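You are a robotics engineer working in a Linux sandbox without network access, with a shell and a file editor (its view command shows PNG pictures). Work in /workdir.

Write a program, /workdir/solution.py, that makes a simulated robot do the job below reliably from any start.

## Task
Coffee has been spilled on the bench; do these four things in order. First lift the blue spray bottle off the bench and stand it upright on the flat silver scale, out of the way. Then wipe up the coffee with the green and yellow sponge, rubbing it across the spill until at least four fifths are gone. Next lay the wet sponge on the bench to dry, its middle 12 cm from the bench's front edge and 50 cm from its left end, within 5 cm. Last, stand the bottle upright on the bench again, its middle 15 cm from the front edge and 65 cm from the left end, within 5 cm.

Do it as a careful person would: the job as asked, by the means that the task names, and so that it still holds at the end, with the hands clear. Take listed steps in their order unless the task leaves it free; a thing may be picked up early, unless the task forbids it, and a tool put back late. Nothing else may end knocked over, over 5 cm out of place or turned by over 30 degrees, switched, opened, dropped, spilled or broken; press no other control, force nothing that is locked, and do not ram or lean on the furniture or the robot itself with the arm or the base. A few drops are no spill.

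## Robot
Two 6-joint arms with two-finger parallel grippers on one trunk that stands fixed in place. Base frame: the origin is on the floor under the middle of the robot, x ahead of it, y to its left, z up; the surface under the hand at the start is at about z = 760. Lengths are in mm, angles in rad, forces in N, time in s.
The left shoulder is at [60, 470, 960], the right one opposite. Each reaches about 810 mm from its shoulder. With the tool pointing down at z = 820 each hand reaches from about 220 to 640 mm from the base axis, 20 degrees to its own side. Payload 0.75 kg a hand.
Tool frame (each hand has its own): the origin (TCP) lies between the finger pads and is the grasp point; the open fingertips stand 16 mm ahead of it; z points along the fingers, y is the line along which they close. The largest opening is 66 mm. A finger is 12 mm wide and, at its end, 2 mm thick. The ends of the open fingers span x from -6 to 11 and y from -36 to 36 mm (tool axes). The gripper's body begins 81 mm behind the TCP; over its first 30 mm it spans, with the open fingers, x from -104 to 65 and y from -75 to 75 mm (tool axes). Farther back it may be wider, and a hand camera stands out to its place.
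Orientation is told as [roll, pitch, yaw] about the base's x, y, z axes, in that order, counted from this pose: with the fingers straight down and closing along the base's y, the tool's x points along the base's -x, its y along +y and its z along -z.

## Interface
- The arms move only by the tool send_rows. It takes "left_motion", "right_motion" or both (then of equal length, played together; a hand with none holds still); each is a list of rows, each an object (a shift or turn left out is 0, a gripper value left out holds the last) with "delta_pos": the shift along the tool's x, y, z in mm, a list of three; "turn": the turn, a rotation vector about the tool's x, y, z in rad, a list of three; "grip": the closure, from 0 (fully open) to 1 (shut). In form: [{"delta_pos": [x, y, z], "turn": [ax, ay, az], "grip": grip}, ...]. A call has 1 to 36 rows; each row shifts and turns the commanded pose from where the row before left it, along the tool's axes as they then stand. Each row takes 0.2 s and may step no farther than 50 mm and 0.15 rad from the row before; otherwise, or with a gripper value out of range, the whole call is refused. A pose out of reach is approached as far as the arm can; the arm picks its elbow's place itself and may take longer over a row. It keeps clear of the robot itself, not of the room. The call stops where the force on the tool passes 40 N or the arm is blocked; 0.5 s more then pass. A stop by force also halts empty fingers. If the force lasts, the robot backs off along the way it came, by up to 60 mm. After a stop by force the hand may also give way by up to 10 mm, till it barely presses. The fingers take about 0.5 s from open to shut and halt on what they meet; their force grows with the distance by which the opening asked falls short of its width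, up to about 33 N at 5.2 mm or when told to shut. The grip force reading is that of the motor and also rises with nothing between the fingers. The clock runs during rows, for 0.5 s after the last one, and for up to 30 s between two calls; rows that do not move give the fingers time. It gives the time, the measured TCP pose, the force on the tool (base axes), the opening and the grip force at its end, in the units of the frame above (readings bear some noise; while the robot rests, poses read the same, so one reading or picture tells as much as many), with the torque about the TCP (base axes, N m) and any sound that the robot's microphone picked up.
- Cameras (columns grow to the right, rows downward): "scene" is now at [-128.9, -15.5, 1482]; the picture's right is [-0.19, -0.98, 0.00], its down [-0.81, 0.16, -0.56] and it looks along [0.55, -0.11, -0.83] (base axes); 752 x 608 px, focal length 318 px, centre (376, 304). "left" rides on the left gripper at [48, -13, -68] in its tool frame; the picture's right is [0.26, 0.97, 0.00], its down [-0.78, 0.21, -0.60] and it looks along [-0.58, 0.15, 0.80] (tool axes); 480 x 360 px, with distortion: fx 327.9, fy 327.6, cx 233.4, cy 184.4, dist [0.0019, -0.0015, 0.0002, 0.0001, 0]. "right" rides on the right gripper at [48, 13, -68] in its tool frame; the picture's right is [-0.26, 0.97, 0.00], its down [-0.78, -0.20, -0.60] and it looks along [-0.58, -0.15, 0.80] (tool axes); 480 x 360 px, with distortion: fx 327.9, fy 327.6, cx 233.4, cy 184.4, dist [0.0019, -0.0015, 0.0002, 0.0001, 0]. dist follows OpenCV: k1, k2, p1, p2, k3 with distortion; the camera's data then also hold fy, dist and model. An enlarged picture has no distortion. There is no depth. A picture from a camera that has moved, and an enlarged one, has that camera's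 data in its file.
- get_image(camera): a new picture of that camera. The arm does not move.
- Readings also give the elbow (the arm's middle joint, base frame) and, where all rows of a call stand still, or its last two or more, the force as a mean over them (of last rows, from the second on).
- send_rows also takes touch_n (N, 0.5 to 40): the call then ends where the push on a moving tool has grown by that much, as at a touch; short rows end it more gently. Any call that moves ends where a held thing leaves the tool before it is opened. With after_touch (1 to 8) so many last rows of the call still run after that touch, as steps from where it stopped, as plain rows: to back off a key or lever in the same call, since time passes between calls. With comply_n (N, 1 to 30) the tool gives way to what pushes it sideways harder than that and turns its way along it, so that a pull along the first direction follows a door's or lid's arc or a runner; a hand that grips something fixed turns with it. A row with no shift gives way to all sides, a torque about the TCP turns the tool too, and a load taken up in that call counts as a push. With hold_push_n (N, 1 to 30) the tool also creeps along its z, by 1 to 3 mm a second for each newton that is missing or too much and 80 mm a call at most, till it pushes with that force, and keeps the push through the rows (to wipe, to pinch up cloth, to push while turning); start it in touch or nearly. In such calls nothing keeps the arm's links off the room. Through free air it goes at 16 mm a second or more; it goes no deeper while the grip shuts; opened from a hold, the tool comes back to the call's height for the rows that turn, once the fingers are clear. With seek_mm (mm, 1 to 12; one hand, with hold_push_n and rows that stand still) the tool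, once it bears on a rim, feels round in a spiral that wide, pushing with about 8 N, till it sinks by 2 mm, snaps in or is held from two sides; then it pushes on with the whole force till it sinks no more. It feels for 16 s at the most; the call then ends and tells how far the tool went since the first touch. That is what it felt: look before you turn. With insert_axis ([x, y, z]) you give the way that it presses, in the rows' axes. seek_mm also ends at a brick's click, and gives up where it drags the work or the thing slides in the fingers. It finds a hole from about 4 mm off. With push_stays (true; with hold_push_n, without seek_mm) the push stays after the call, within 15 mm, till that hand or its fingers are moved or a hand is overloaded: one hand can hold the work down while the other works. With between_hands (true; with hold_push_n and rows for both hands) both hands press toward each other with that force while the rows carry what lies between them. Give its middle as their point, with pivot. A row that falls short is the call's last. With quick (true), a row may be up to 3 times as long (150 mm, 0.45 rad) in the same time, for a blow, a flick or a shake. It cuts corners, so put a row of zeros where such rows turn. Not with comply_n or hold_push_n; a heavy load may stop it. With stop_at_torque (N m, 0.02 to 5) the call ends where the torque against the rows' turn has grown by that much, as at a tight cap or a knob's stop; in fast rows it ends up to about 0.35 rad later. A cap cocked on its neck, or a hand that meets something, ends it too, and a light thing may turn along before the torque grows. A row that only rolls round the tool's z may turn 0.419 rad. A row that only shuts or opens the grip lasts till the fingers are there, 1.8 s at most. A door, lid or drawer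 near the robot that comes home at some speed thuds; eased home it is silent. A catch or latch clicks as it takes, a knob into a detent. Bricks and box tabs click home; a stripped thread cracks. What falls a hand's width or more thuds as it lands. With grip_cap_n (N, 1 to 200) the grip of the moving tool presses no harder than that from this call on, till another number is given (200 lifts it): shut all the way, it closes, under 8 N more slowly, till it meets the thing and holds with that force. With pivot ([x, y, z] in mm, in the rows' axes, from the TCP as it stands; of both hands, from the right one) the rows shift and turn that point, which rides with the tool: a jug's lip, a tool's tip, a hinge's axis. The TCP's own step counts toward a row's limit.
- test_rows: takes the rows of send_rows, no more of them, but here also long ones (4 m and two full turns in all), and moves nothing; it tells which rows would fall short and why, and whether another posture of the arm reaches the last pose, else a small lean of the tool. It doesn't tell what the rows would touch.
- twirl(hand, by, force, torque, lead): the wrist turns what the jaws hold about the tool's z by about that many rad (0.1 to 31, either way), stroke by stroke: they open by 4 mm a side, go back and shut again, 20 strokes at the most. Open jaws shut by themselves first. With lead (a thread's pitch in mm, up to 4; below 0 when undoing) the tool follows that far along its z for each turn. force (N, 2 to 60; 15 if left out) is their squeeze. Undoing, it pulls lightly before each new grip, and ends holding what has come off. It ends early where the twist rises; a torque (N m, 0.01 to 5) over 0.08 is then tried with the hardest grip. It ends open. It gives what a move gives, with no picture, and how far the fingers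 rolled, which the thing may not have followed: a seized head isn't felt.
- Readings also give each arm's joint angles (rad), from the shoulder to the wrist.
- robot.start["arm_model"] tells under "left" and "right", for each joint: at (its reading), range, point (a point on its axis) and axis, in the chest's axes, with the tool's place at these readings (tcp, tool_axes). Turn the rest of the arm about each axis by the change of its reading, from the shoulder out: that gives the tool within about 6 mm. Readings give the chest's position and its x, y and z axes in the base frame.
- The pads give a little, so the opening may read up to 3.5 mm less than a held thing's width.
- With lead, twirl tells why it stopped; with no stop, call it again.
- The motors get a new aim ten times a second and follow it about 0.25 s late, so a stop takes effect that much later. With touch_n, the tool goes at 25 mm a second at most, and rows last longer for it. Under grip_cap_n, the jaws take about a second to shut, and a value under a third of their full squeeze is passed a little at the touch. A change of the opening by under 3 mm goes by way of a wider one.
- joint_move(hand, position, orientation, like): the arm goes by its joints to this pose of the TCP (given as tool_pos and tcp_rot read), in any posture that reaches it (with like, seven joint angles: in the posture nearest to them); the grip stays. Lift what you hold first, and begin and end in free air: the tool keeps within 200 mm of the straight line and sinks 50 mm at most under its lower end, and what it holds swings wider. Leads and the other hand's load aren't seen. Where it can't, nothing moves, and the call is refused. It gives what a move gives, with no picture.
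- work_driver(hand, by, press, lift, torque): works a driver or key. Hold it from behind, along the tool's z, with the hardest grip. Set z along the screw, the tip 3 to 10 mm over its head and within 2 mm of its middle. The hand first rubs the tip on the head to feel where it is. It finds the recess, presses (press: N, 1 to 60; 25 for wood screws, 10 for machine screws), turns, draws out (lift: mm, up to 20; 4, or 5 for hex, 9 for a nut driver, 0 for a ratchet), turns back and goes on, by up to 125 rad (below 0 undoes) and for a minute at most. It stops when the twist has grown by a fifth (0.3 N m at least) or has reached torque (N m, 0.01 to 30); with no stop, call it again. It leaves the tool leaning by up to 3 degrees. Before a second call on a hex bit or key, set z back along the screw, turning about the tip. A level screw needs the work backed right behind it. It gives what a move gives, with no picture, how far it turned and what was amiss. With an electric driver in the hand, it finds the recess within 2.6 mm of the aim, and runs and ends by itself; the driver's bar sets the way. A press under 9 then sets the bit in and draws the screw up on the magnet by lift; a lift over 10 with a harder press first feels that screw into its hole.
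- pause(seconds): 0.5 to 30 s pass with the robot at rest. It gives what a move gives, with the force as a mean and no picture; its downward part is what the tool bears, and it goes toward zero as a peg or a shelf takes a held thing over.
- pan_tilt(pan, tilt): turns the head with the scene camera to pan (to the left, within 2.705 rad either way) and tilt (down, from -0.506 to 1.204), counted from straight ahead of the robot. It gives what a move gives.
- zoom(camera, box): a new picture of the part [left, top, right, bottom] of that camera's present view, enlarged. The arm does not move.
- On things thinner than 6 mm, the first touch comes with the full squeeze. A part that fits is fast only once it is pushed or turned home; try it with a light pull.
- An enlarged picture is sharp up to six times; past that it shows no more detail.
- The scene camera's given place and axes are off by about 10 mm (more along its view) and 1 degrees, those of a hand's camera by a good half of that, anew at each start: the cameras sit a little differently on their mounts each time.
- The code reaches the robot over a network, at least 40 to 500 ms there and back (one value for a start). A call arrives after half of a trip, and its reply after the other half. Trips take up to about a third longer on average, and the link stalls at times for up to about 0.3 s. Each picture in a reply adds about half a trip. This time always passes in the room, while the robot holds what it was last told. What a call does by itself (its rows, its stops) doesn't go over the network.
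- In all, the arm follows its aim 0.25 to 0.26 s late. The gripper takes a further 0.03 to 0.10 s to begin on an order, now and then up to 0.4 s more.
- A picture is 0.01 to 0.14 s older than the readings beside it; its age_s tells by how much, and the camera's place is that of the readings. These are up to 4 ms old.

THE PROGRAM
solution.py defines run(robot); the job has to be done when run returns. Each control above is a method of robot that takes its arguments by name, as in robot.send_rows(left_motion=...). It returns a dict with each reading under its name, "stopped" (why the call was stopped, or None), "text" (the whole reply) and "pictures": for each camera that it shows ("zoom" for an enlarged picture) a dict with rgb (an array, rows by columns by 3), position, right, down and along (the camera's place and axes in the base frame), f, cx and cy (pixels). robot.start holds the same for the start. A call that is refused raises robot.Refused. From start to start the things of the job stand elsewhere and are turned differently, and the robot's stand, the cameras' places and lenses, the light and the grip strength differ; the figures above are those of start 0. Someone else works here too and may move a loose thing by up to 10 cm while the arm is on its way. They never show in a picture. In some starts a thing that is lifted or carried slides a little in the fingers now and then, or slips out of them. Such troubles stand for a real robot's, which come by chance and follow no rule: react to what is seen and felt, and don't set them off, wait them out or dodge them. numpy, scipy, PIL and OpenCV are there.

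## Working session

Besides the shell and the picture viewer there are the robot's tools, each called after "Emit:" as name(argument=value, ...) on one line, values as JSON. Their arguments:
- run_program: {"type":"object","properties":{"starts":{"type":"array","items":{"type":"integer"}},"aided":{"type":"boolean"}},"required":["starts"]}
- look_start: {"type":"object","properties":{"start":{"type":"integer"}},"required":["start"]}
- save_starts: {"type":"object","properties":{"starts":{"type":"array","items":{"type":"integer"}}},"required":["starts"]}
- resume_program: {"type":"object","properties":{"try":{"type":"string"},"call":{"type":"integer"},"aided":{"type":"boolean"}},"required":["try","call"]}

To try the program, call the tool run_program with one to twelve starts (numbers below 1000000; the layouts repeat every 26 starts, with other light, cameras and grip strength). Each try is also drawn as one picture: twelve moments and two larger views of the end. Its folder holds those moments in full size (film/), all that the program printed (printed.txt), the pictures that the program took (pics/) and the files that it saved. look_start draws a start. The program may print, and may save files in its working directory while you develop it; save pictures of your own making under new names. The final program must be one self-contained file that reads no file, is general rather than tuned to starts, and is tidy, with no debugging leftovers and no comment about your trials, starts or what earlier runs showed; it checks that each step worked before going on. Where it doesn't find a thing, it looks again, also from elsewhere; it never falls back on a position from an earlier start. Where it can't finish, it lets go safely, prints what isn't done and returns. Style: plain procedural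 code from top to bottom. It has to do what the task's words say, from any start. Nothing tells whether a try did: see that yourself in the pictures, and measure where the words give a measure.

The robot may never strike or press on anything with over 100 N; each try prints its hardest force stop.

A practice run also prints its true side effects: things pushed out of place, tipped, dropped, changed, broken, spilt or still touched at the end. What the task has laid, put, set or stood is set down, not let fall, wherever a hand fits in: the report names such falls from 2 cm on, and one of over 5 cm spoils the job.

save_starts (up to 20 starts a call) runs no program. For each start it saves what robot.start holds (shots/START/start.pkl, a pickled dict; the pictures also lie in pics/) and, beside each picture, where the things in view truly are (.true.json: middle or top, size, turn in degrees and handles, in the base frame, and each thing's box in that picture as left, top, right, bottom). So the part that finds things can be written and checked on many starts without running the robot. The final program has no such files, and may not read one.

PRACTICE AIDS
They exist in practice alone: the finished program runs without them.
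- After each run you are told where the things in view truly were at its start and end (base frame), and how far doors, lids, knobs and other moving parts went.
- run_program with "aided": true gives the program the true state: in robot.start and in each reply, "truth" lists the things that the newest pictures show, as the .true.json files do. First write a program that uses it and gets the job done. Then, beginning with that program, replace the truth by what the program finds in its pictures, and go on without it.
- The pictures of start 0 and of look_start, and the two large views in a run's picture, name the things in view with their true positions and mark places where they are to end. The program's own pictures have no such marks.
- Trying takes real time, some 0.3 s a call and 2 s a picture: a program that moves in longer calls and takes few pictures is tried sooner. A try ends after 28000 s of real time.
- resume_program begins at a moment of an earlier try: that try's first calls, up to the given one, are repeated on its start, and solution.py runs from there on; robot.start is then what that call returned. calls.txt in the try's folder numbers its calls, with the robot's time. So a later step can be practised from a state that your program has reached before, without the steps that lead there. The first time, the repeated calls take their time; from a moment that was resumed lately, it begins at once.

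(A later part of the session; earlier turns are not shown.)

Emit:
run_program(starts=[0], aided=true)

```text
start 0: the program ran to its end; ended at 19 s after 20 calls; force stops 0; side effects: sponge was laid on the spill, not wiped over it; picture: runs/004_start0/film.png
truly, at the start (base frame, mm): glass cleaner bottle middle [436.0, -102.0, 872.0], turned 76.0 degrees; flat digital scale pan top [378.0, -300.0, 778.0], turned -90.0 degrees; bench sponge middle [333.0, 193.0, 776.0]; bench front top [410.0, -450.0, 760.0], turned -90.0 degrees; glass cleaner bottle trigger middle [428.0, -132.0, 940.0], turned to -0.0 degrees (shut 0.0, open 20.0); flat digital scale middle [360.0, -300.0, 769.0], turned -90.0 degrees; flat digital scale tare button middle [274.0, -355.0, 779.0], slid to -0.0 (shut 0.0, open 2.0); black hex nut middle [520.0, -183.0, 767.0], turned -70.0 degrees; undersize washer middle [519.0, -222.0, 765.0], turned -90.0 degrees; thin hex bolt middle [516.0, -142.0, 768.0], turned -12.0 degrees; blue goods tray middle [540.0, -180.0, 771.0], turned -90.0 degrees; large washer middle [560.0, -220.0, 765.0], turned -90.0 degrees; long hex bolt middle [560.0, -140.0, 769.0], turned 10.0 degrees; clear lot key middle [625.0, -81.0, 804.0], slid to -0.0 (shut 0.0, open 4.0); pen middle [525.0, 0.0, 765.0], turned -94.0 degrees; grey console cable middle [635.0, -235.0, 765.0]
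truly, at the end (base frame, mm): glass cleaner bottle middle [436.0, -102.0, 872.0], turned 76.0 degrees; flat digital scale pan top [378.0, -300.0, 778.0], turned -90.0 degrees; bench sponge middle [333.0, 193.0, 776.0]; bench front top [410.0, -450.0, 760.0], turned -90.0 degrees; glass cleaner bottle trigger middle [428.0, -132.0, 940.0], turned to -0.0 degrees (shut 0.0, open 20.0); flat digital scale middle [360.0, -300.0, 769.0], turned -90.0 degrees; flat digital scale tare button middle [274.0, -355.0, 779.0], slid to -0.0 (shut 0.0, open 2.0); undersize washer middle [519.0, -222.0, 765.0], turned -90.0 degrees; black hex nut middle [520.0, -183.0, 767.0], turned -70.0 degrees; thin hex bolt middle [516.0, -142.0, 768.0], turned -12.0 degrees; blue goods tray middle [540.0, -180.0, 771.0], turned -90.0 degrees; pen middle [525.0, 0.0, 765.0], turned -94.0 degrees; large washer middle [560.0, -220.0, 765.0], turned -90.0 degrees; long hex bolt middle [560.0, -140.0, 769.0], turned 10.0 degrees; ink pad middle [528.0, 210.0, 767.0], turned -90.0 degrees; count key middle [625.0, 81.0, 804.0], slid to -0.0 (shut 0.0, open 4.0)
truly, parts that move: glass cleaner bottle trigger turns from 0 (shut) to 20 (open) degrees: -0 at the start, -0 to -0 on the way, -0 at the end; flat digital scale tare button slides from 0 (shut) to 2 (open) mm: -0 at the start, -0 to -0 on the way, -0 at the end; clear lot key slides from 0 (shut) to 4 (open) mm: -0 at the start, -0 to -0 on the way, -0 at the end; count key slides from 0 (shut) to 4 (open) mm: -0 at the start, -0 to -0 on the way, -0 at the end
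, 'centre': [540.0, -180.0, 771.0], 'size': [140.0, 90.0, 22.0], 'yaw': -90.0, 'tilt': 0, 'foot_top_z': [760.0, 782.0]}, {'name': 'pen', 'centre': [525.0, 0.0, 765.0], 'size': [142.0, 12.0, 10.0], 'yaw': -94.0, 'tilt': 0, 'foot_top_z': [760.0, 770.0]}, {'name': 'large washer', 'centre': [560.0, -220.0, 765.0], 'size': [24.0, 24.0, 2.0], 'yaw': -90.0, 'tilt': 0, 'foot_top_z': [764.0, 766.0]}, {'name': 'long hex bolt', 'centre': [560.0, -140.0, 769.0], 'size': [15.0, 13.0, 25.0], 'yaw': 10.0, 'tilt': 98, 'foot_top_z': [761.0, 778.0]}, {'name': 'ink pad', 'centre': [528.0, 210.0, 767.0], 'size': [110.0, 70.0, 14.0], 'yaw': -90.0, 'tilt': 0, 'foot_top_z': [760.0, 774.0]}, {'name': 'count key', 'centre': [625.0, 81.0, 804.0], 'handles': [[624.0, 81.0, 809.0]], 'moves': 'slides', 'axis': [0.28, 0.0, -0.96], 'now': -0.0, 'shut_open': [0.0, 4.0]}], 'pictures': {}}
clock: 17.3
left_tool_pos: [281.6, 70.8, 1063.5]
left_tcp_rot: [0.011, 0.003, -0.002]
left_wrist_force: [-0.7, -0.5, 0.4]
left_mean force: [0.37, -0.36, 0.06]
left_wrist_torque: [0.0, 0.03, -0.02]
left_opening: 65.9
left_finger_force: 0.1
left_joint angles: [1.065, 0.363, 0.0, 1.061, -0.002, 1.728, 1.063]
left_elbow: [139.1, 328.0, 1219.0]
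right_tool_pos: [304.0, -262.2, 1055.5]
right_tcp_rot: [-0.007, 0.008, 0.0]
right_wrist_force: [-2.0, -3.7, -7.6]
right_mean force: [-2.84, -3.79, -6.93]
right_wrist_torque: [0.34, -0.26, 0.0]
right_opening: 65.9
right_finger_force: 0.1
right_joint angles: [0.705, -0.12, 0.0, 1.723, 0.0, 1.552, 0.703]
right_elbow: [78.0, -455.2, 1265.0]
chest position: [-0.0, 0.0, 960.1]
chest axes: [[1.0, 0.0, 0.0], [0.0, 1.0, 0.0], [0.0, 0.0, 1.0]]
head pan, tilt: [-0.195, 0.976]
clock: 18.6
left_tool_pos: [281.6, 70.8, 1063.5]
left_tcp_rot: [0.011, 0.003, -0.002]
left_wrist_force: [0.3, 0.4, 1.1]
left_wrist_torque: [-0.03, 0.0, -0.01]
left_opening: 65.9
left_finger_force: 0.1
left_joint angles: [1.065, 0.363, 0.0, 1.061, -0.002, 1.728, 1.063]
left_elbow: [139.1, 328.0, 1219.0]
right_tool_pos: [304.2, -262.1, 1055.8]
right_tcp_rot: [-0.007, 0.008, 0.002]
right_wrist_force: [-1.7, -2.3, -5.5]
right_wrist_torque: [0.28, -0.25, 0.01]
right_opening: 65.9
right_finger_force: 0.0
right_joint angles: [0.705, -0.12, 0.0, 1.723, 0.0, 1.552, 0.703]
right_elbow: [78.0, -455.2, 1265.0]
chest position: [-0.0, 0.0, 960.1]
chest axes: [[1.0, 0.0, 0.0], [0.0, 1.0, 0.0], [0.0, 0.0, 1.0]]
head pan, tilt: [-0.002, 1.0]
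18.6 [304.2, -262.1, 1055.8] [-0.007, 0.008, 0.002] [-1.7, -2.3, -5.5] 65.9 None []
```

```bash
cd /workdir; ls runs/004_start0 runs/004_start0/pics; cut -c1-420 runs/004_start0/printed.txt | grep -v -E '^(left_|right_|chest|head|clock)' ; cat runs/004_start0/calls.txt | cut -c1-150 | head -30
```

```text
runs/004_start0:
calls.txt
film
film.png
out.pkl
pics
printed.txt
solution.py

runs/004_start0/pics:
000_left.json
000_left.png
000_right.json
000_right.png
000_scene.json
000_scene.png
001_zoom.json
001_zoom.png
002_zoom.json
002_zoom.png
dict_keys(['stopped', 'text', 'clock', 'left_tool_pos', 'left_tcp_rot', 'left_wrist_force', 'left_wrist_torque', 'left_opening', 'left_finger_force', 'left_joint angles', 'left_elbow', 'right_tool_pos', 'right_tcp_rot', 'right_wrist_force', 'right_wrist_torque', 'right_opening', 'right_finger_force', 'right_joint angles', 'right_elbow', 'chest position', 'chest axes', 'head pan, tilt', 'truth', 'pictures', 'arm_model
dict_keys(['glass cleaner bottle', 'flat digital scale pan', 'bench sponge', 'bench front', 'glass cleaner bottle trigger', 'flat digital scale', 'flat digital scale tare button', 'black hex nut', 'undersize washer', 'thin hex bolt', 'blue goods tray', 'large washer', 'long hex bolt', 'clear lot key', 'pen', 'grey console cable'])
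{'position': array([-128.9,  -15.5, 1482. ]), 'right': array([-0.1946, -0.9809,  0.    ]), 'down': array([-0.8125,  0.1612, -0.5603]), 'along': array([ 0.5496, -0.109 , -0.8283]), 'f': 1932.4, 'cx': 436.8, 'cy': 614.1, 'age_s': 0.024, 'rgb': (608, 752, 3)}
6.08 times; it has an f, cx and cy of its own
{'position': array([-128.9,  -15.5, 1482. ]), 'right': array([-0.1946, -0.9809,  0.    ]), 'down': array([-0.8125,  0.1612, -0.5603]), 'along': array([ 0.5496, -0.109 , -0.8283]), 'f': 2415.5, 'cx': 1250.0, 'cy': 144.4, 'age_s': 0.022, 'rgb': (608, 752, 3)}
7.60 times; it has an f, cx and cy of its own
right joints allow a turn about the tool's z of: [2.269, -3.665]
1.5 [364.2, -206.2, 1051.2] [-0.005, 0.007, 0.0] [-0.6, 0.2, 0.4] 65.9 None []
2.6 [364.2, -206.2, 1051.2] [-0.005, 0.007, 0.0] [0.1, 1.0, 1.0] 65.9 None []
3.6 [364.3, -206.2, 1051.2] [-0.005, 0.007, 0.0] [0.3, 0.0, 0.3] 65.9 None []
4.7 [364.3, -206.3, 1051.2] [-0.005, 0.007, 0.0] [-0.4, 0.5, 0.0] 65.9 None []
6.0 [307.4, -205.3, 1045.8] [-0.021, 0.019, 0.002] [11.6, 10.8, 5.4] 65.9 None []
7.0 [306.6, -205.6, 1045.8] [-0.021, 0.019, 0.002] [11.5, 10.6, 3.8] 65.9 None []
8.3 [304.5, -262.8, 1049.0] [-0.016, 0.019, 0.0] [10.6, 9.4, 4.8] 65.9 None []
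9.6 [304.5, -265.4, 1000.6] [0.004, -0.004, 0.0] [0.8, 0.6, 5.6] 65.9 None []
10.8 [304.0, -265.0, 1044.0] [-0.018, 0.023, 0.002] [1.1, 2.4, -8.7] 65.9 None []
11.7 [303.8, -265.3, 1046.2] [-0.019, 0.023, 0.002] [2.0, 1.6, -7.9] 65.9 None []
12.6 [302.9, -266.0, 1048.2] [-0.018, 0.023, 0.002] [2.0, 1.6, -7.5] 65.9 None []
13.4 [302.8, -265.8, 1050.4] [-0.018, 0.023, 0.002] [1.4, 1.4, -9.1] 65.9 None []
14.3 [303.7, -265.4, 1051.5] [-0.016, 0.019, 0.002] [1.3, -0.8, -7.7] 65.9 None []
15.1 [303.7, -263.3, 1053.6] [-0.012, 0.014, 0.0] [-0.7, -1.9, -7.8] 65.9 None []
16.0 [304.0, -262.3, 1055.2] [-0.009, 0.01, 0.0] [-2.7, -4.0, -6.8] 65.9 None []
{'stopped': None, 'text': 'right hand would fall short: row 1 (row 1: the arm is stretched; short by 184.0 mm and 0.0 rad; no clear posture reaches the last pose from here)', 'right hand would fall short': 'row 1 (row 1: the arm is stretched; short by 184.0 mm and 0.0 rad; no clear posture reaches the last pose from here)', 'truth': [{'name': 'glass cleaner bottle', 'centre': [436.0, -102.0, 872.0], 'size': [99.0, 52
18.6 [304.2, -262.1, 1055.8] [-0.007, 0.008, 0.002] [-1.7, -2.3, -5.5] 65.9 None []
1 0.1 s zoom
2 0.4 s zoom
3 1.5 s send_rows
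4 2.6 s send_rows
5 3.6 s send_rows
6 4.7 s send_rows
7 6.0 s send_rows
8 7.0 s send_rows
9 8.3 s send_rows
10 9.6 s send_rows
11 10.8 s send_rows
12 11.7 s send_rows
13 12.6 s send_rows
14 13.4 s send_rows
15 14.3 s send_rows
16 15.1 s send_rows
17 16.0 s send_rows
18 16.1 s test_rows
19 17.3 s pause
20 18.6 s pan_tilt
```

View /workdir/runs/004_start0/pics/001_zoom.png

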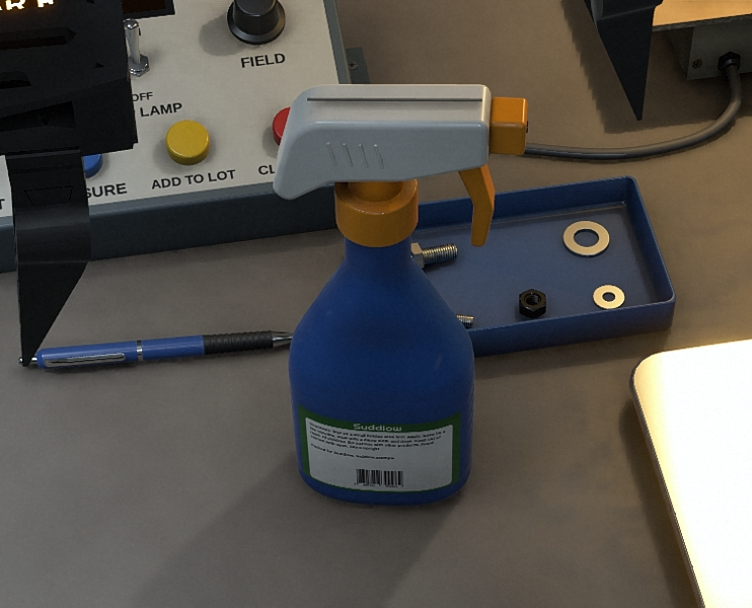

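View /workdir/runs/004_start0/pics/002_zoom.png

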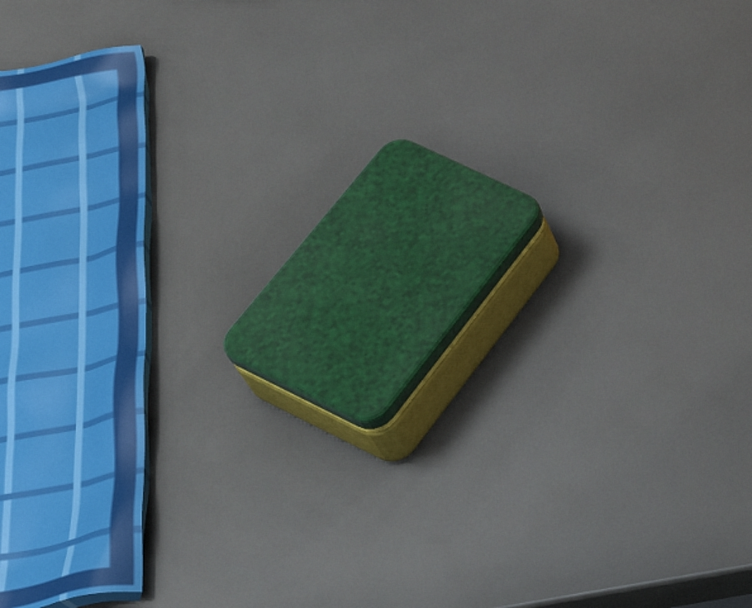

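```bash
cd /workdir; cat > pnp.py <<'E'
import json,pickle,numpy as np
from scipy.optimize import least_squares
from scipy.spatial.transform import Rotation as Rot
def axes(p): return np.array([p['right'],p['down'],p['along']]).T
def pr(p,X,dx):
    R=Rot.from_rotvec(dx[3:]).as_matrix()@axes(p)
    d=(np.atleast_2d(X)-np.array(p['position'])-dx[:3])@R
    return np.c_[p['cx']+p['f']*d[:,0]/d[:,2],p['cy']+p['f']*d[:,1]/d[:,2]]
def corners(t):
    if 'size' in t and len(t['size'])==3 and t.get('tilt',1)==0:
        s=np.array(t['size'])/2; c=np.array([[a,b,cc] for a in(-1,1) for b in(-1,1) for cc in(-1,1)])*s
        return c@Rot.from_euler('z',t['yaw'],degrees=True).as_matrix().T+t['centre']
def solve(p,things,W,H):
    obs=[]
    for t in things:
        if 'box' not in t or 'centre' not in t: continue
        b=t['box']
        if b[0]<=1 or b[1]<=1 or b[2]>=W-2 or b[3]>=H-2: continue
        if any(k in t['name'] for k in('washer','nut','key','button','switch')): obs.append((np.array([t['centre']]),np.array([(b[0]+b[2])/2,(b[1]+b[3])/2])))
        elif any(k in t['name'] for k in('tray','pen','ink pad')) and corners(t) is not None: obs.append((corners(t),np.array([(b[0]+b[2])/2,(b[1]+b[3])/2])))
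    if len(obs)<3: return None
    def res(x):
        r=[]
        for X,u in obs:
            q=pr(p,X,x); r+=list((q.min(0)+q.max(0))/2-u)
        return np.r_[r,x[:3]/10,x[3:]/0.2]
    o=least_squares(res,np.zeros(6),loss='soft_l1')
    return o.x,len(obs),np.median(abs(o.fun[:-6]))
if __name__=='__main__':
  np.set_printoptions(precision=1,suppress=True)
  for s in range(26):
    d=pickle.load(open(f'shots/{s}/start.pkl','rb'))
    for c in('left','right'):
        p=d['pictures'][c]
        r=solve(p,json.load(open(f'shots/{s}/pics/000_{c}.true.json'))['things'],480,360)
        if r and r[1]>4: print(s,c,r[0][:3],np.degrees(r[0][3:]),r[1],round(r[2],2),p['f'])
E
python3 pnp.py
```

```text
0 right [-2.  -4.3  1.6] [1.  0.3 3.2] 5 0.18 327.9
1 left [2.8 2.3 6.3] [-2.1  0.1  6.9] 5 1.12 327.9
3 right [ 0.3  0.3 -0.9] [-0.4  1.  -0.4] 5 0.11 327.9
6 left [-0.8 -6.6 27.3] [ 1.5  1.6 -2.8] 5 1.07 327.9
8 right [ 0.1  0.5 -1.5] [-0.2  2.5  1.3] 5 0.48 327.9
10 right [3.5 2.3 2.2] [-2.6 -1.4  4.7] 5 0.42 327.9
12 right [ 2.1 -8.3  2.7] [-0.2 -0.1  5.4] 6 0.14 327.9
14 left [14.6 -6.7  0.6] [1.1 1.9 1.2] 6 0.53 327.9
15 left [  5.8 -18.9  16.9] [3.4 4.3 1.6] 8 0.7 327.9
16 right [-2.4 -0.  53.5] [1.4 4.8 0.3] 5 0.33 327.9
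18 right [  1.7   1.7 -13. ] [-1.4 -2.4  0.8] 5 0.22 327.9
19 right [-4.7  0.6 -1.6] [ 1.1 -2.3 -1.7] 5 0.33 327.9
21 right [-11.   -6.6   8.9] [1.1 0.1 2.6] 5 0.38 327.9
22 left [  2.6 -12.2  31.9] [ 5.   4.2 -3.3] 8 0.64 327.9
22 right [ 2.  -5.   0.1] [-0.3  0.6  1.5] 5 1.07 327.9
23 right [-10.5 -16.1 -21.7] [ 0.9 -3.1  0.3] 6 1.25 327.9
```

```bash
cd /workdir; cat > lib0.py <<'E'
import numpy as np, cv2, pickle
from scipy.spatial.transform import Rotation as Rot
np.set_printoptions(precision=1,suppress=True,linewidth=150)
DOWN=np.diag([-1.,1.,-1.])
now={}
def note(r):
    now.update({k:v for k,v in r.items() if k not in('pictures',)}); return r
def pose(hand):
    return np.array(now[hand+'_tool_pos'],float),Rot.from_euler('xyz',now[hand+'_tcp_rot']).as_matrix()@DOWN
def att(heading,lean=0.):
    return Rot.from_euler('yz',[-lean,heading]).as_matrix()@DOWN
def rows_to(p0,R0,p1,R1,step=35.,turn=0.12,n=None):
    w=Rot.from_matrix(R0.T@R1).as_rotvec()
    n=n or max(1,int(np.ceil(np.linalg.norm(p1-p0)/step)),int(np.ceil(np.linalg.norm(w)/turn)))
    return [{'delta_pos':((R0@Rot.from_rotvec(w*i/n).as_matrix()).T@(p1-p0)/n).tolist(),'turn':(w/n).tolist()} for i in range(n)]
def move(robot,hand,p,R,step=35.,turn=0.12,**kw):
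    rows=rows_to(*pose(hand),np.array(p,float),R,step,turn)
    for i in range(0,len(rows),36):
        r=note(robot.send_rows(**{hand+'_motion':rows[i:i+36]},**kw))
        if r['stopped']: print('STOP',r['stopped']); break
    return r
def show(hand,tag=''):
    print(tag,now['clock'],now[hand+'_tool_pos'],now[hand+'_tcp_rot'],'F',now[hand+'_wrist_force'],'open',now[hand+'_opening'],now[hand+'_finger_force'],now['stopped'])
def proj(p,X):
    d=np.asarray(X,float)-p['position']
    return np.stack([p['cx']+p['f']*(d@p['right'])/(d@p['along']),p['cy']+p['f']*(d@p['down'])/(d@p['along'])],-1)
def truth(r): return {t['name']:t for t in r['truth']}
E
cat lib0.py > solution.py; cat >> solution.py <<'E'
def run(robot):
    note(robot.start)
    out=[]
    def keep(tag,r):
        p=list(r['pictures'].values())[0]
        out.append(dict(tag=tag,pic=p,truth=r.get('truth'),now={k:v for k,v in now.items() if k not in('truth','arm_model','text')}))
        return p
    move(robot,'left',[330,430,1060],att(0)); show('left')
    move(robot,'right',[330,-520,1060],att(0)); show('right')
    note(robot.pan_tilt(pan=0.15,tilt=0.95))
    r=robot.get_image(camera='scene'); p=keep('scene',r); T=truth(r)
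    print(r.keys())
    b=np.array(T['glass cleaner bottle']['centre'])
    u=proj(p,b); h=p['f']*0.16
    keep('zb',robot.zoom(camera='scene',box=[int(u[0]-h),int(u[1]-h),int(u[0]+h),int(u[1]+h)]))
    az=np.arctan2(b[1]+470,b[0]-60); e=np.array([np.cos(az),np.sin(az),0])
    for tag,pp,R in (('h1',b-e*120+[0,0,170],att(az)),('h2',b-e*170+[0,0,110],att(az,0.4)),('h3',b-e*150+[0,0,60],att(az,0.75))):
        move(robot,'right',pp,R); move(robot,'right',pp,R); show('right',tag)
        keep(tag,robot.get_image(camera='right'))
    pickle.dump(out,open('out.pkl','wb'))
E
```

```text
(no output)
```

Emit:
run_program(starts=[5,7], aided=true)

```text
start 5: the program ran to its end; ended at 16 s after 14 calls; force stops 0; side effects: sponge was laid on the spill, not wiped over it; picture: runs/005_start5/film.png
truly, at the start (base frame, mm): glass cleaner bottle middle [420.0, -1.0, 872.0], turned -56.0 degrees; flat digital scale pan top [378.0, -200.0, 778.0], turned -90.0 degrees; bench sponge middle [384.0, 271.0, 776.0]; bench front top [410.0, -350.0, 760.0], turned -90.0 degrees; glass cleaner bottle trigger middle [403.0, 24.0, 940.0], turned to -0.0 degrees (shut 0.0, open 20.0); flat digital scale middle [360.0, -200.0, 769.0], turned -90.0 degrees; flat digital scale tare button middle [274.0, -255.0, 779.0], slid to -0.0 (shut 0.0, open 2.0); ink pad middle [528.0, 310.0, 767.0], turned -90.0 degrees; black hex nut middle [520.0, -83.0, 767.0], turned -70.0 degrees; pen middle [525.0, 100.0, 765.0], turned -94.0 degrees; undersize washer middle [519.0, -122.0, 765.0], turned -90.0 degrees; thin hex bolt middle [516.0, -42.0, 768.0], turned -12.0 degrees; blue goods tray middle [540.0, -80.0, 771.0], turned -90.0 degrees; count key middle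 [625.0, 181.0, 804.0], slid to -0.0 (shut 0.0, open 4.0); large washer middle [560.0, -120.0, 765.0], turned -90.0 degrees; long hex bolt middle [560.0, -40.0, 769.0], turned 10.0 degrees
truly, at the end (base frame, mm): glass cleaner bottle middle [420.0, -1.0, 872.0], turned -56.0 degrees; bench sponge middle [384.0, 271.0, 776.0]; bench front top [410.0, -350.0, 760.0], turned -90.0 degrees; glass cleaner bottle trigger middle [403.0, 24.0, 940.0], turned to -0.0 degrees (shut 0.0, open 20.0); flat digital scale middle [360.0, -200.0, 769.0], turned -90.0 degrees; flat digital scale tare button middle [274.0, -255.0, 779.0], slid to -0.0 (shut 0.0, open 2.0); undersize washer middle [519.0, -122.0, 765.0], turned -90.0 degrees; black hex nut middle [520.0, -83.0, 767.0], turned -70.0 degrees; thin hex bolt middle [516.0, -42.0, 768.0], turned -12.0 degrees; blue goods tray middle [540.0, -80.0, 771.0], turned -90.0 degrees; large washer middle [560.0, -120.0, 765.0], turned -90.0 degrees; long hex bolt middle [560.0, -40.0, 769.0], turned 10.0 degrees; blue dust cloth middle [350.0, 489.0, 764.0], its own corners [[234.0, 593.0, 764.0], [245.0, 376.0, 763.0], [463.0, 387.0, 767.0], [453.0, 602.0, 765.0]], 100% lying open; pen middle [525.0, 100.0, 765.0], turned -94.0 degrees; grey console cable middle [635.0, -135.0, 765.0]; clear lot key middle [625.0, 19.0, 804.0], slid to -0.0 (shut 0.0, open 4.0)
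truly, parts that move: glass cleaner bottle trigger turns from 0 (shut) to 20 (open) degrees: -0 at the start, -0 to -0 on the way, -0 at the end; flat digital scale tare button slides from 0 (shut) to 2 (open) mm: -0 at the start, -0 to -0 on the way, -0 at the end; count key slides from 0 (shut) to 4 (open) mm: -0 at the start, -0 to -0 on the way, -0 at the end; ink pad lid turns from 0 (shut) to 182 (open) degrees: 182 at the start, 182 to 182 on the way, 182 at the end; clear lot key slides from 0 (shut) to 4 (open) mm: -0 at the start, -0 to -0 on the way, -0 at the end
 2.0 [332.2, 428.4, 1058.3] [-0.003, 0.007, -0.004] F [12.6, -2.4, 4.8] open 66.1 0.1 None
 5.0 [328.5, -517.5, 1054.4] [0.021, 0.011, 0.0] F [3.7, -0.2, -4.2] open 66.1 0.0 None
dict_keys(['stopped', 'text', 'taken', 'truth', 'pictures'])
h1 11.0 [346.8, -97.1, 1041.4] [-0.003, 0.002, 0.916] F [-8.7, -13.0, -5.6] open 66.1 0.0 None
h2 13.5 [314.8, -135.0, 982.1] [0.0, -0.405, 0.923] F [8.1, 11.0, 0.0] open 66.1 0.0 None
h3 15.8 [329.0, -120.6, 931.6] [-0.002, -0.752, 0.923] F [-1.0, 0.2, 5.6] open 66.1 0.1 None

start 7: the program ran to its end; ended at 18 s after 14 calls; force stops 0; side effects: sponge was laid on the spill, not wiped over it; picture: runs/005_start7/film.png
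truly, at the start (base frame, mm): glass cleaner bottle middle [429.0, -122.0, 872.0], turned 9.0 degrees; flat digital scale pan top [378.0, -300.0, 778.0], turned -90.0 degrees; bench sponge middle [369.0, 91.0, 776.0]; bench front top [410.0, -450.0, 760.0], turned -90.0 degrees; glass cleaner bottle trigger middle [398.0, -127.0, 940.0], turned to -0.0 degrees (shut 0.0, open 20.0); flat digital scale middle [360.0, -300.0, 769.0], turned -90.0 degrees; undersize washer middle [519.0, -222.0, 765.0], turned -90.0 degrees; black hex nut middle [520.0, -183.0, 767.0], turned -70.0 degrees; flat digital scale tare button middle [274.0, -355.0, 779.0], slid to -0.0 (shut 0.0, open 2.0); blue goods tray middle [540.0, -180.0, 771.0], turned -90.0 degrees; pen middle [525.0, 0.0, 765.0], turned -94.0 degrees; large washer middle [560.0, -220.0, 765.0], turned -90.0 degrees; ink pad middle [528.0, 210.0, 767.0], turned -90.0 degrees; long hex bolt middle [560.0, -140.0, 769.0], turned 10.0 degrees; count key middle [625.0, 81.0, 804.0], slid to -0.0 (shut 0.0, open 4.0); measure key middle [625.0, 27.0, 804.0], slid to -0.0 (shut 0.0, open 4.0)
truly, at the end (base frame, mm): glass cleaner bottle middle [429.0, -122.0, 872.0], turned 9.0 degrees; flat digital scale pan top [378.0, -300.0, 778.0], turned -90.0 degrees; bench sponge middle [369.0, 91.0, 776.0]; bench front top [410.0, -450.0, 760.0], turned -90.0 degrees; glass cleaner bottle trigger middle [398.0, -127.0, 940.0], turned to -0.0 degrees (shut 0.0, open 20.0); flat digital scale middle [360.0, -300.0, 769.0], turned -90.0 degrees; flat digital scale tare button middle [274.0, -355.0, 779.0], slid to -0.0 (shut 0.0, open 2.0); undersize washer middle [519.0, -222.0, 765.0], turned -90.0 degrees; black hex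 nut middle [520.0, -183.0, 767.0], turned -70.0 degrees; thin hex bolt middle [516.0, -142.0, 768.0], turned -12.0 degrees; blue goods tray middle [540.0, -180.0, 771.0], turned -90.0 degrees; large washer middle [560.0, -220.0, 765.0], turned -90.0 degrees; blue dust cloth middle [350.0, 389.0, 764.0], its own corners [[234.0, 493.0, 764.0], [245.0, 276.0, 763.0], [463.0, 287.0, 767.0], [453.0, 502.0, 765.0]], 100% lying open; long hex bolt middle [560.0, -140.0, 769.0], turned 10.0 degrees; pen middle [525.0, 0.0, 765.0], turned -94.0 degrees; old yellow lot card middle [528.0, 420.0, 760.0], its own corners [[493.0, 485.0, 760.0], [487.0, 359.0, 760.0], [563.0, 355.0, 760.0], [569.0, 481.0, 760.0]], 100% lying open
truly, parts that move: glass cleaner bottle trigger turns from 0 (shut) to 20 (open) degrees: -0 at the start, -0 to -0 on the way, -0 at the end; flat digital scale tare button slides from 0 (shut) to 2 (open) mm: -0 at the start, -0 to -0 on the way, -0 at the end; count key slides from 0 (shut) to 4 (open) mm: -0 at the start, -0 to -0 on the way, -0 at the end; measure key slides from 0 (shut) to 4 (open) mm: -0 at the start, -0 to -0 on the way, -0 at the end; clear lot key slides from 0 (shut) to 4 (open) mm: -0 at the start, -0 to -0 on the way, -0 at the end
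 2.9 [335.7, 431.9, 1056.7] [-0.014, 0.005, -0.002] F [11.7, -0.9, 3.4] open 66.0 0.0 None
 5.3 [334.3, -518.2, 1057.0] [0.009, 0.002, 0.0] F [13.7, -2.9, 4.2] open 66.0 0.1 None
dict_keys(['stopped', 'text', 'taken', 'truth', 'pictures'])
h1 11.8 [340.9, -202.7, 1042.4] [-0.007, -0.002, 0.764] F [-12.4, -10.7, -8.2] open 66.0 0.1 None
h2 14.8 [305.3, -239.4, 980.8] [0.0, -0.403, 0.749] F [10.0, 8.2, 2.3] open 66.0 0.0 None
h3 17.9 [319.0, -224.6, 931.5] [-0.002, -0.756, 0.763] F [0.0, 0.0, 4.8] open 66.0 0.1 None
```

```bash
cd /workdir; cat > sheet.py <<'E'
import sys,cv2,numpy as np
def sheet(ims,cols,w,out,labels=None):
    tiles=[]
    for i,im in enumerate(ims):
        h=int(w*0.78); t=np.zeros((h,w,3),np.uint8)
        s=min(w/im.shape[1],h/im.shape[0]); r=cv2.resize(im,None,fx=s,fy=s,interpolation=cv2.INTER_AREA if s<1 else cv2.INTER_LINEAR)
        t[:min(h,r.shape[0]),:min(w,r.shape[1])]=r[:h,:w]
        if labels: cv2.putText(t,str(labels[i]),(4,14),0,0.45,(0,255,255),1)
        tiles.append(t)
    while len(tiles)%cols: tiles.append(np.zeros_like(tiles[0]))
    cv2.imwrite(out,np.vstack([np.hstack(tiles[i:i+cols]) for i in range(0,len(tiles),cols)]))
if __name__=='__main__':
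    fs=sys.argv[4:]
    sheet([cv2.imread(f) for f in fs],int(sys.argv[2]),int(sys.argv[3]),sys.argv[1],[f.replace('runs/','').replace('/pics','').replace('.png','') for f in fs])
E
ls runs/005_start5/pics | grep png; python3 sheet.py pics/a.png 4 480 runs/005_start5/pics/00[2-9]*.png runs/005_start7/pics/00[2-9]*.png
```

```text
000_left.png
000_right.png
000_scene.png
005_scene.png
006_zoom.png
009_right.png
013_right.png
016_right.png
```

View /workdir/pics/a.png

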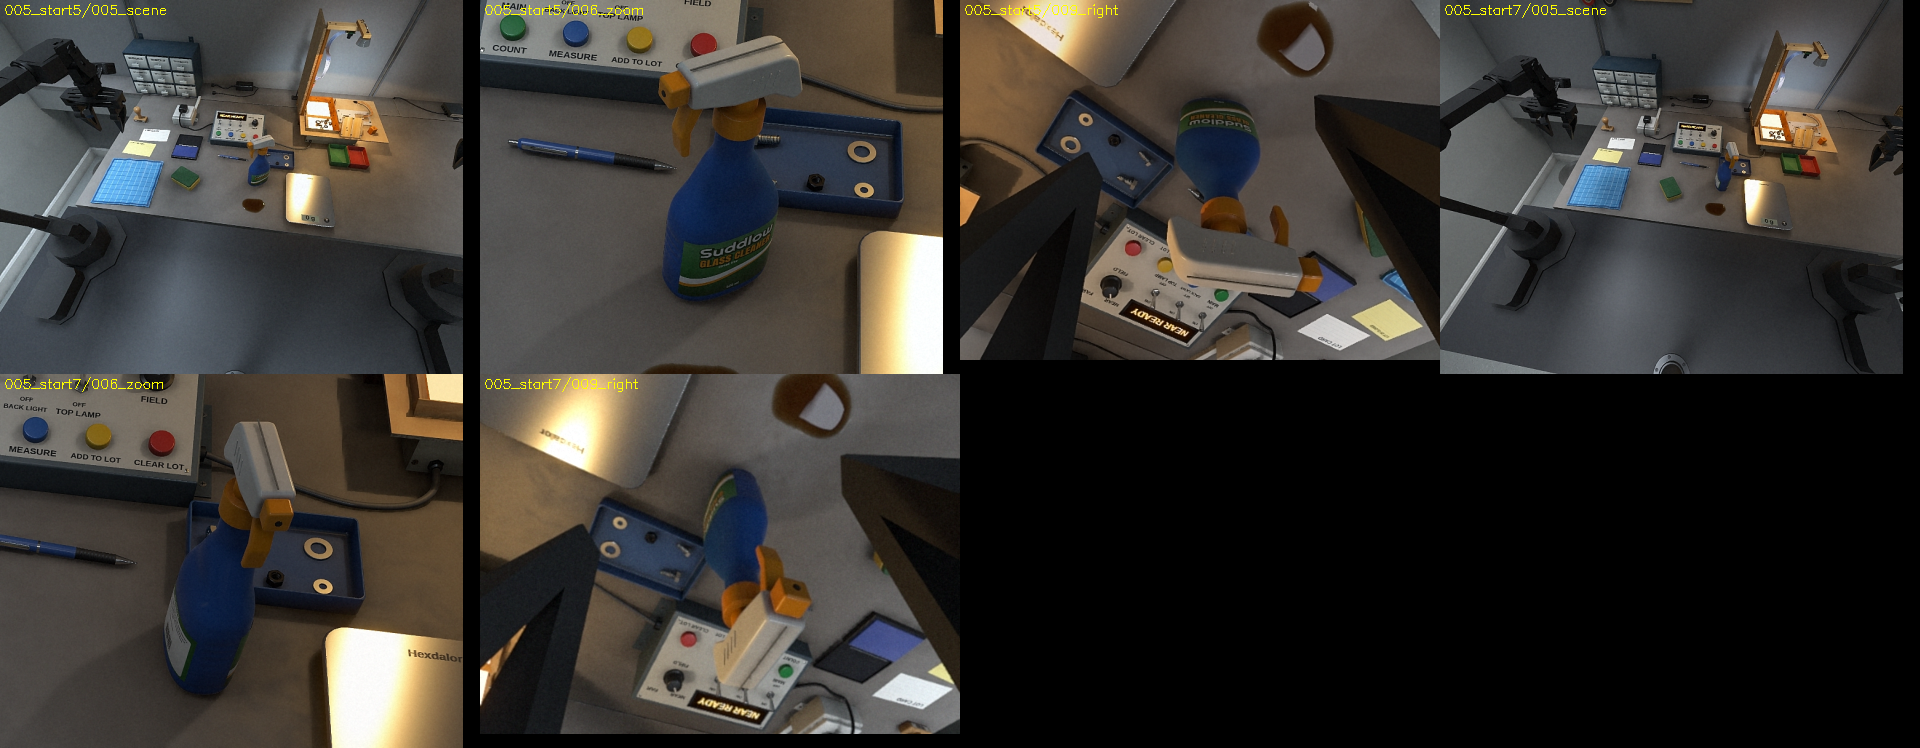

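View /workdir/runs/005_start5/pics/001_scene.png

```text
The path /workdir/runs/005_start5/pics/001_scene.png does not exist. Please provide a valid path.
```

```bash
cd /workdir; python3 sheet.py pics/a.png 2 720 runs/005_start5/pics/01*.png runs/005_start7/pics/01*.png
```

```text
(no output)
```

View /workdir/pics/a.png

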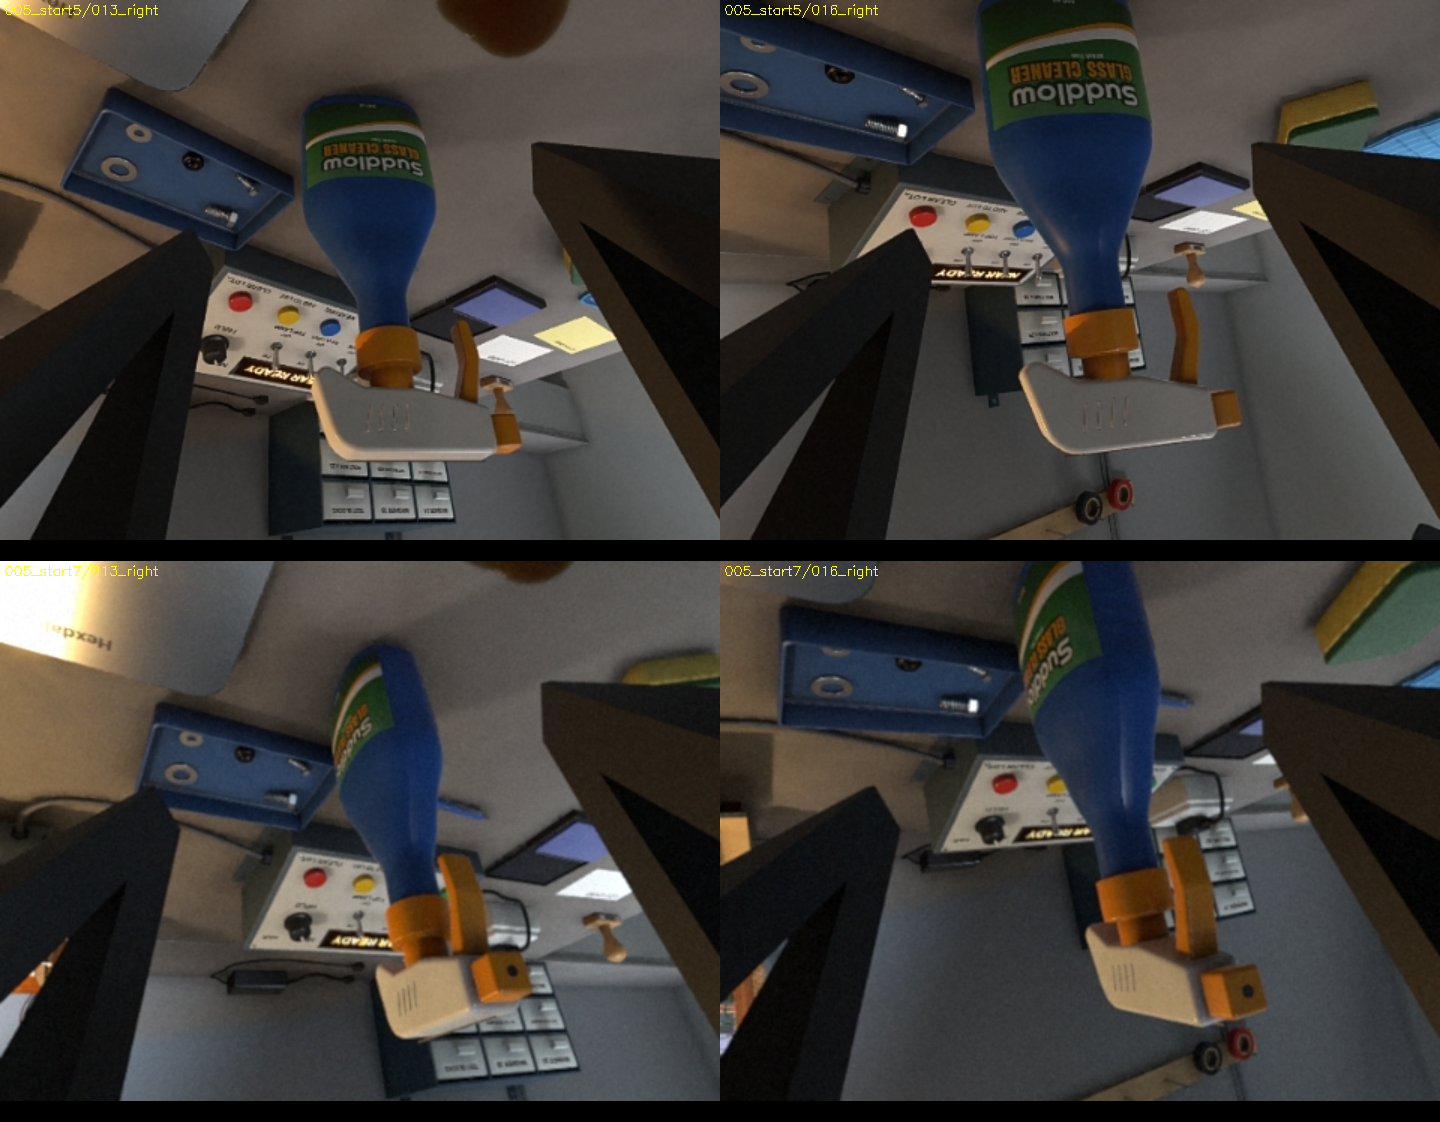

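```bash
cd /workdir; cat > vis0.py <<'E'
import numpy as np, cv2
from scipy.spatial.transform import Rotation as Rot
def ramp(v,lo,hi): return np.clip((v-lo)/(hi-lo),0,1)
def colour_maps(rgb):
    im=cv2.GaussianBlur(rgb.astype(np.float32),(0,0),0.7)/255
    h,s,v=cv2.split(cv2.cvtColor(im,cv2.COLOR_RGB2HSV))
    def band(a,b,c,d): return ramp(h,a,b)*ramp(h,d,c)
    return dict(orange=band(8,16,42,48)*ramp(s,.55,.8)*ramp(v,.08,.16),
      blue=band(195,205,240,255)*ramp(s,.35,.65)*ramp(v,.05,.1),
      green=band(70,95,170,185)*ramp(s,.15,.35)*ramp(v,.04,.09),
      yellow=band(38,44,65,80)*ramp(s,.35,.6)*ramp(v,.06,.12))
def ring(a,b,z,n=20,e=1.):
    t=np.linspace(0,2*np.pi,n,endpoint=False); c,s=np.cos(t),np.sin(t)
    return np.c_[a*np.sign(c)*abs(c)**e,b*np.sign(s)*abs(s)**e,np.full(n,z)]
def slab(outline,half): return np.array([[x,y,z] for x,z in outline for y in(-half,half)],float)
G0=dict(a=41,b=26,z1=100,a2=33,b2=22,z2=120,a3=17,b3=15,z3=146,rn=14,zc0=166,zc1=184,rc=17,rs=11,hw=12,hx=45,hz0=200,hz1=192,hb=-41,hbz=184,htx=-27,htz=225,hfz=224,nx=58,nz0=203,nz1=221,nw=8.5,tw=6,t0=35,t1=42,t1z=176,t2=39,t2z=158,tt=4)
def bottle_model(g):
    g=type('g',(),g)
    return [((0,.5),np.r_[ring(g.a,g.b,4,e=.8),ring(g.a,g.b,85,e=.8)]),
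     ((0,1),np.r_[ring(g.a,g.b,85,e=.8),ring(g.a,g.b,g.z1,e=.8),ring(g.a2,g.b2,g.z2,e=.9),ring(g.a3,g.b3,g.z3)]),
     ((0,1),np.r_[ring(g.a3,g.b3,g.z3),ring(g.rn,g.rn,g.zc0)]),
     ((1,0),np.r_[ring(g.rc,g.rc,g.zc0),ring(g.rc,g.rc,g.zc1)]),
     ((1,0),np.r_[ring(g.rs,g.rs,g.zc1),ring(g.rs,g.rs,g.hz1+2)]),
     ((0,0),slab([(g.hb+3,g.hz1),(0,g.hz1),(g.hx,g.hz0),(g.hx,g.hfz),(g.htx,g.htz)],g.hw)),
     ((0,0),slab([(g.hb,g.hbz),(g.hb+6,g.hbz),(-18,g.hz1),(g.htx,g.htz)],g.hw)),
     ((1,0),slab([(g.hx,g.nz0),(g.nx,g.nz0),(g.nx,g.nz1),(g.hx,g.nz1)],g.nw)),
     ((1,0),slab([(g.t0-g.tt,g.hz0),(g.t0+g.tt,g.hz0),(g.t1+g.tt,g.t1z),(g.t1-g.tt,g.t1z)],g.tw)),
     ((1,0),slab([(g.t2-g.tt*.7,g.t2z),(g.t2+g.tt*.7,g.t2z),(g.t1+g.tt,g.t1z),(g.t1-g.tt,g.t1z)],g.tw))]
def cam_axes(p): return np.array([p['right'],p['down'],p['along']]).T
def to_pixels(p,c): return np.stack([p['cx']+p['f']*c[...,0]/c[...,2],p['cy']+p['f']*c[...,1]/c[...,2]],-1)
def outlines(p,model,pos,R):
    A=cam_axes(p); M=R.T@A; o=(pos-p['position'])@A
    parts=[(col,pts@M+o) for col,pts in model]
    parts.sort(key=lambda q:-np.linalg.norm(q[1],axis=1).min())
    return [(col,cv2.convexHull(to_pixels(p,np.c_[c[:,:2],np.maximum(c[:,2],10)]).astype(np.float32))[:,0]) for col,c in parts]
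def render(p,model,pos,R,x0,y0,w,h,k,up=3):
    im=np.zeros((h*up,w*up,3),np.uint8)
    for col,q in outlines(p,model,pos,R):
        cv2.fillConvexPoly(im,np.round(((q+.5-(x0,y0))*k*up-.5)*16).astype(np.int32),[255*c for c in col]+[0],cv2.LINE_8,4)
    return cv2.resize(im,(w,h),interpolation=cv2.INTER_AREA)[...,:2].astype(np.float32)/255
def draw(p,model,pos,R,s=1):
    im=cv2.resize(p['rgb'][:,:,::-1],None,fx=s,fy=s,interpolation=cv2.INTER_CUBIC)
    for col,q in outlines(p,model,pos,R): cv2.polylines(im,[np.round(((q+.5)*s-.5)*16).astype(np.int32)],True,(0,255,0),1,cv2.LINE_AA,4)
    return im
E
cat > t1.py <<'E'
from vis0 import *; import pickle; from sheet import sheet
ims=[]
for s in (5,7):
    for o in pickle.load(open(f'runs/005_start{s}/out.pkl','rb'))[1:]:
        m=colour_maps(o['pic']['rgb'])
        ims.append((np.dstack([m['blue'],m['green'],m['orange']])*255).astype(np.uint8))
sheet(ims,4,480,'pics/a.png')
E
python3 t1.py
```

```text
(no output)
```

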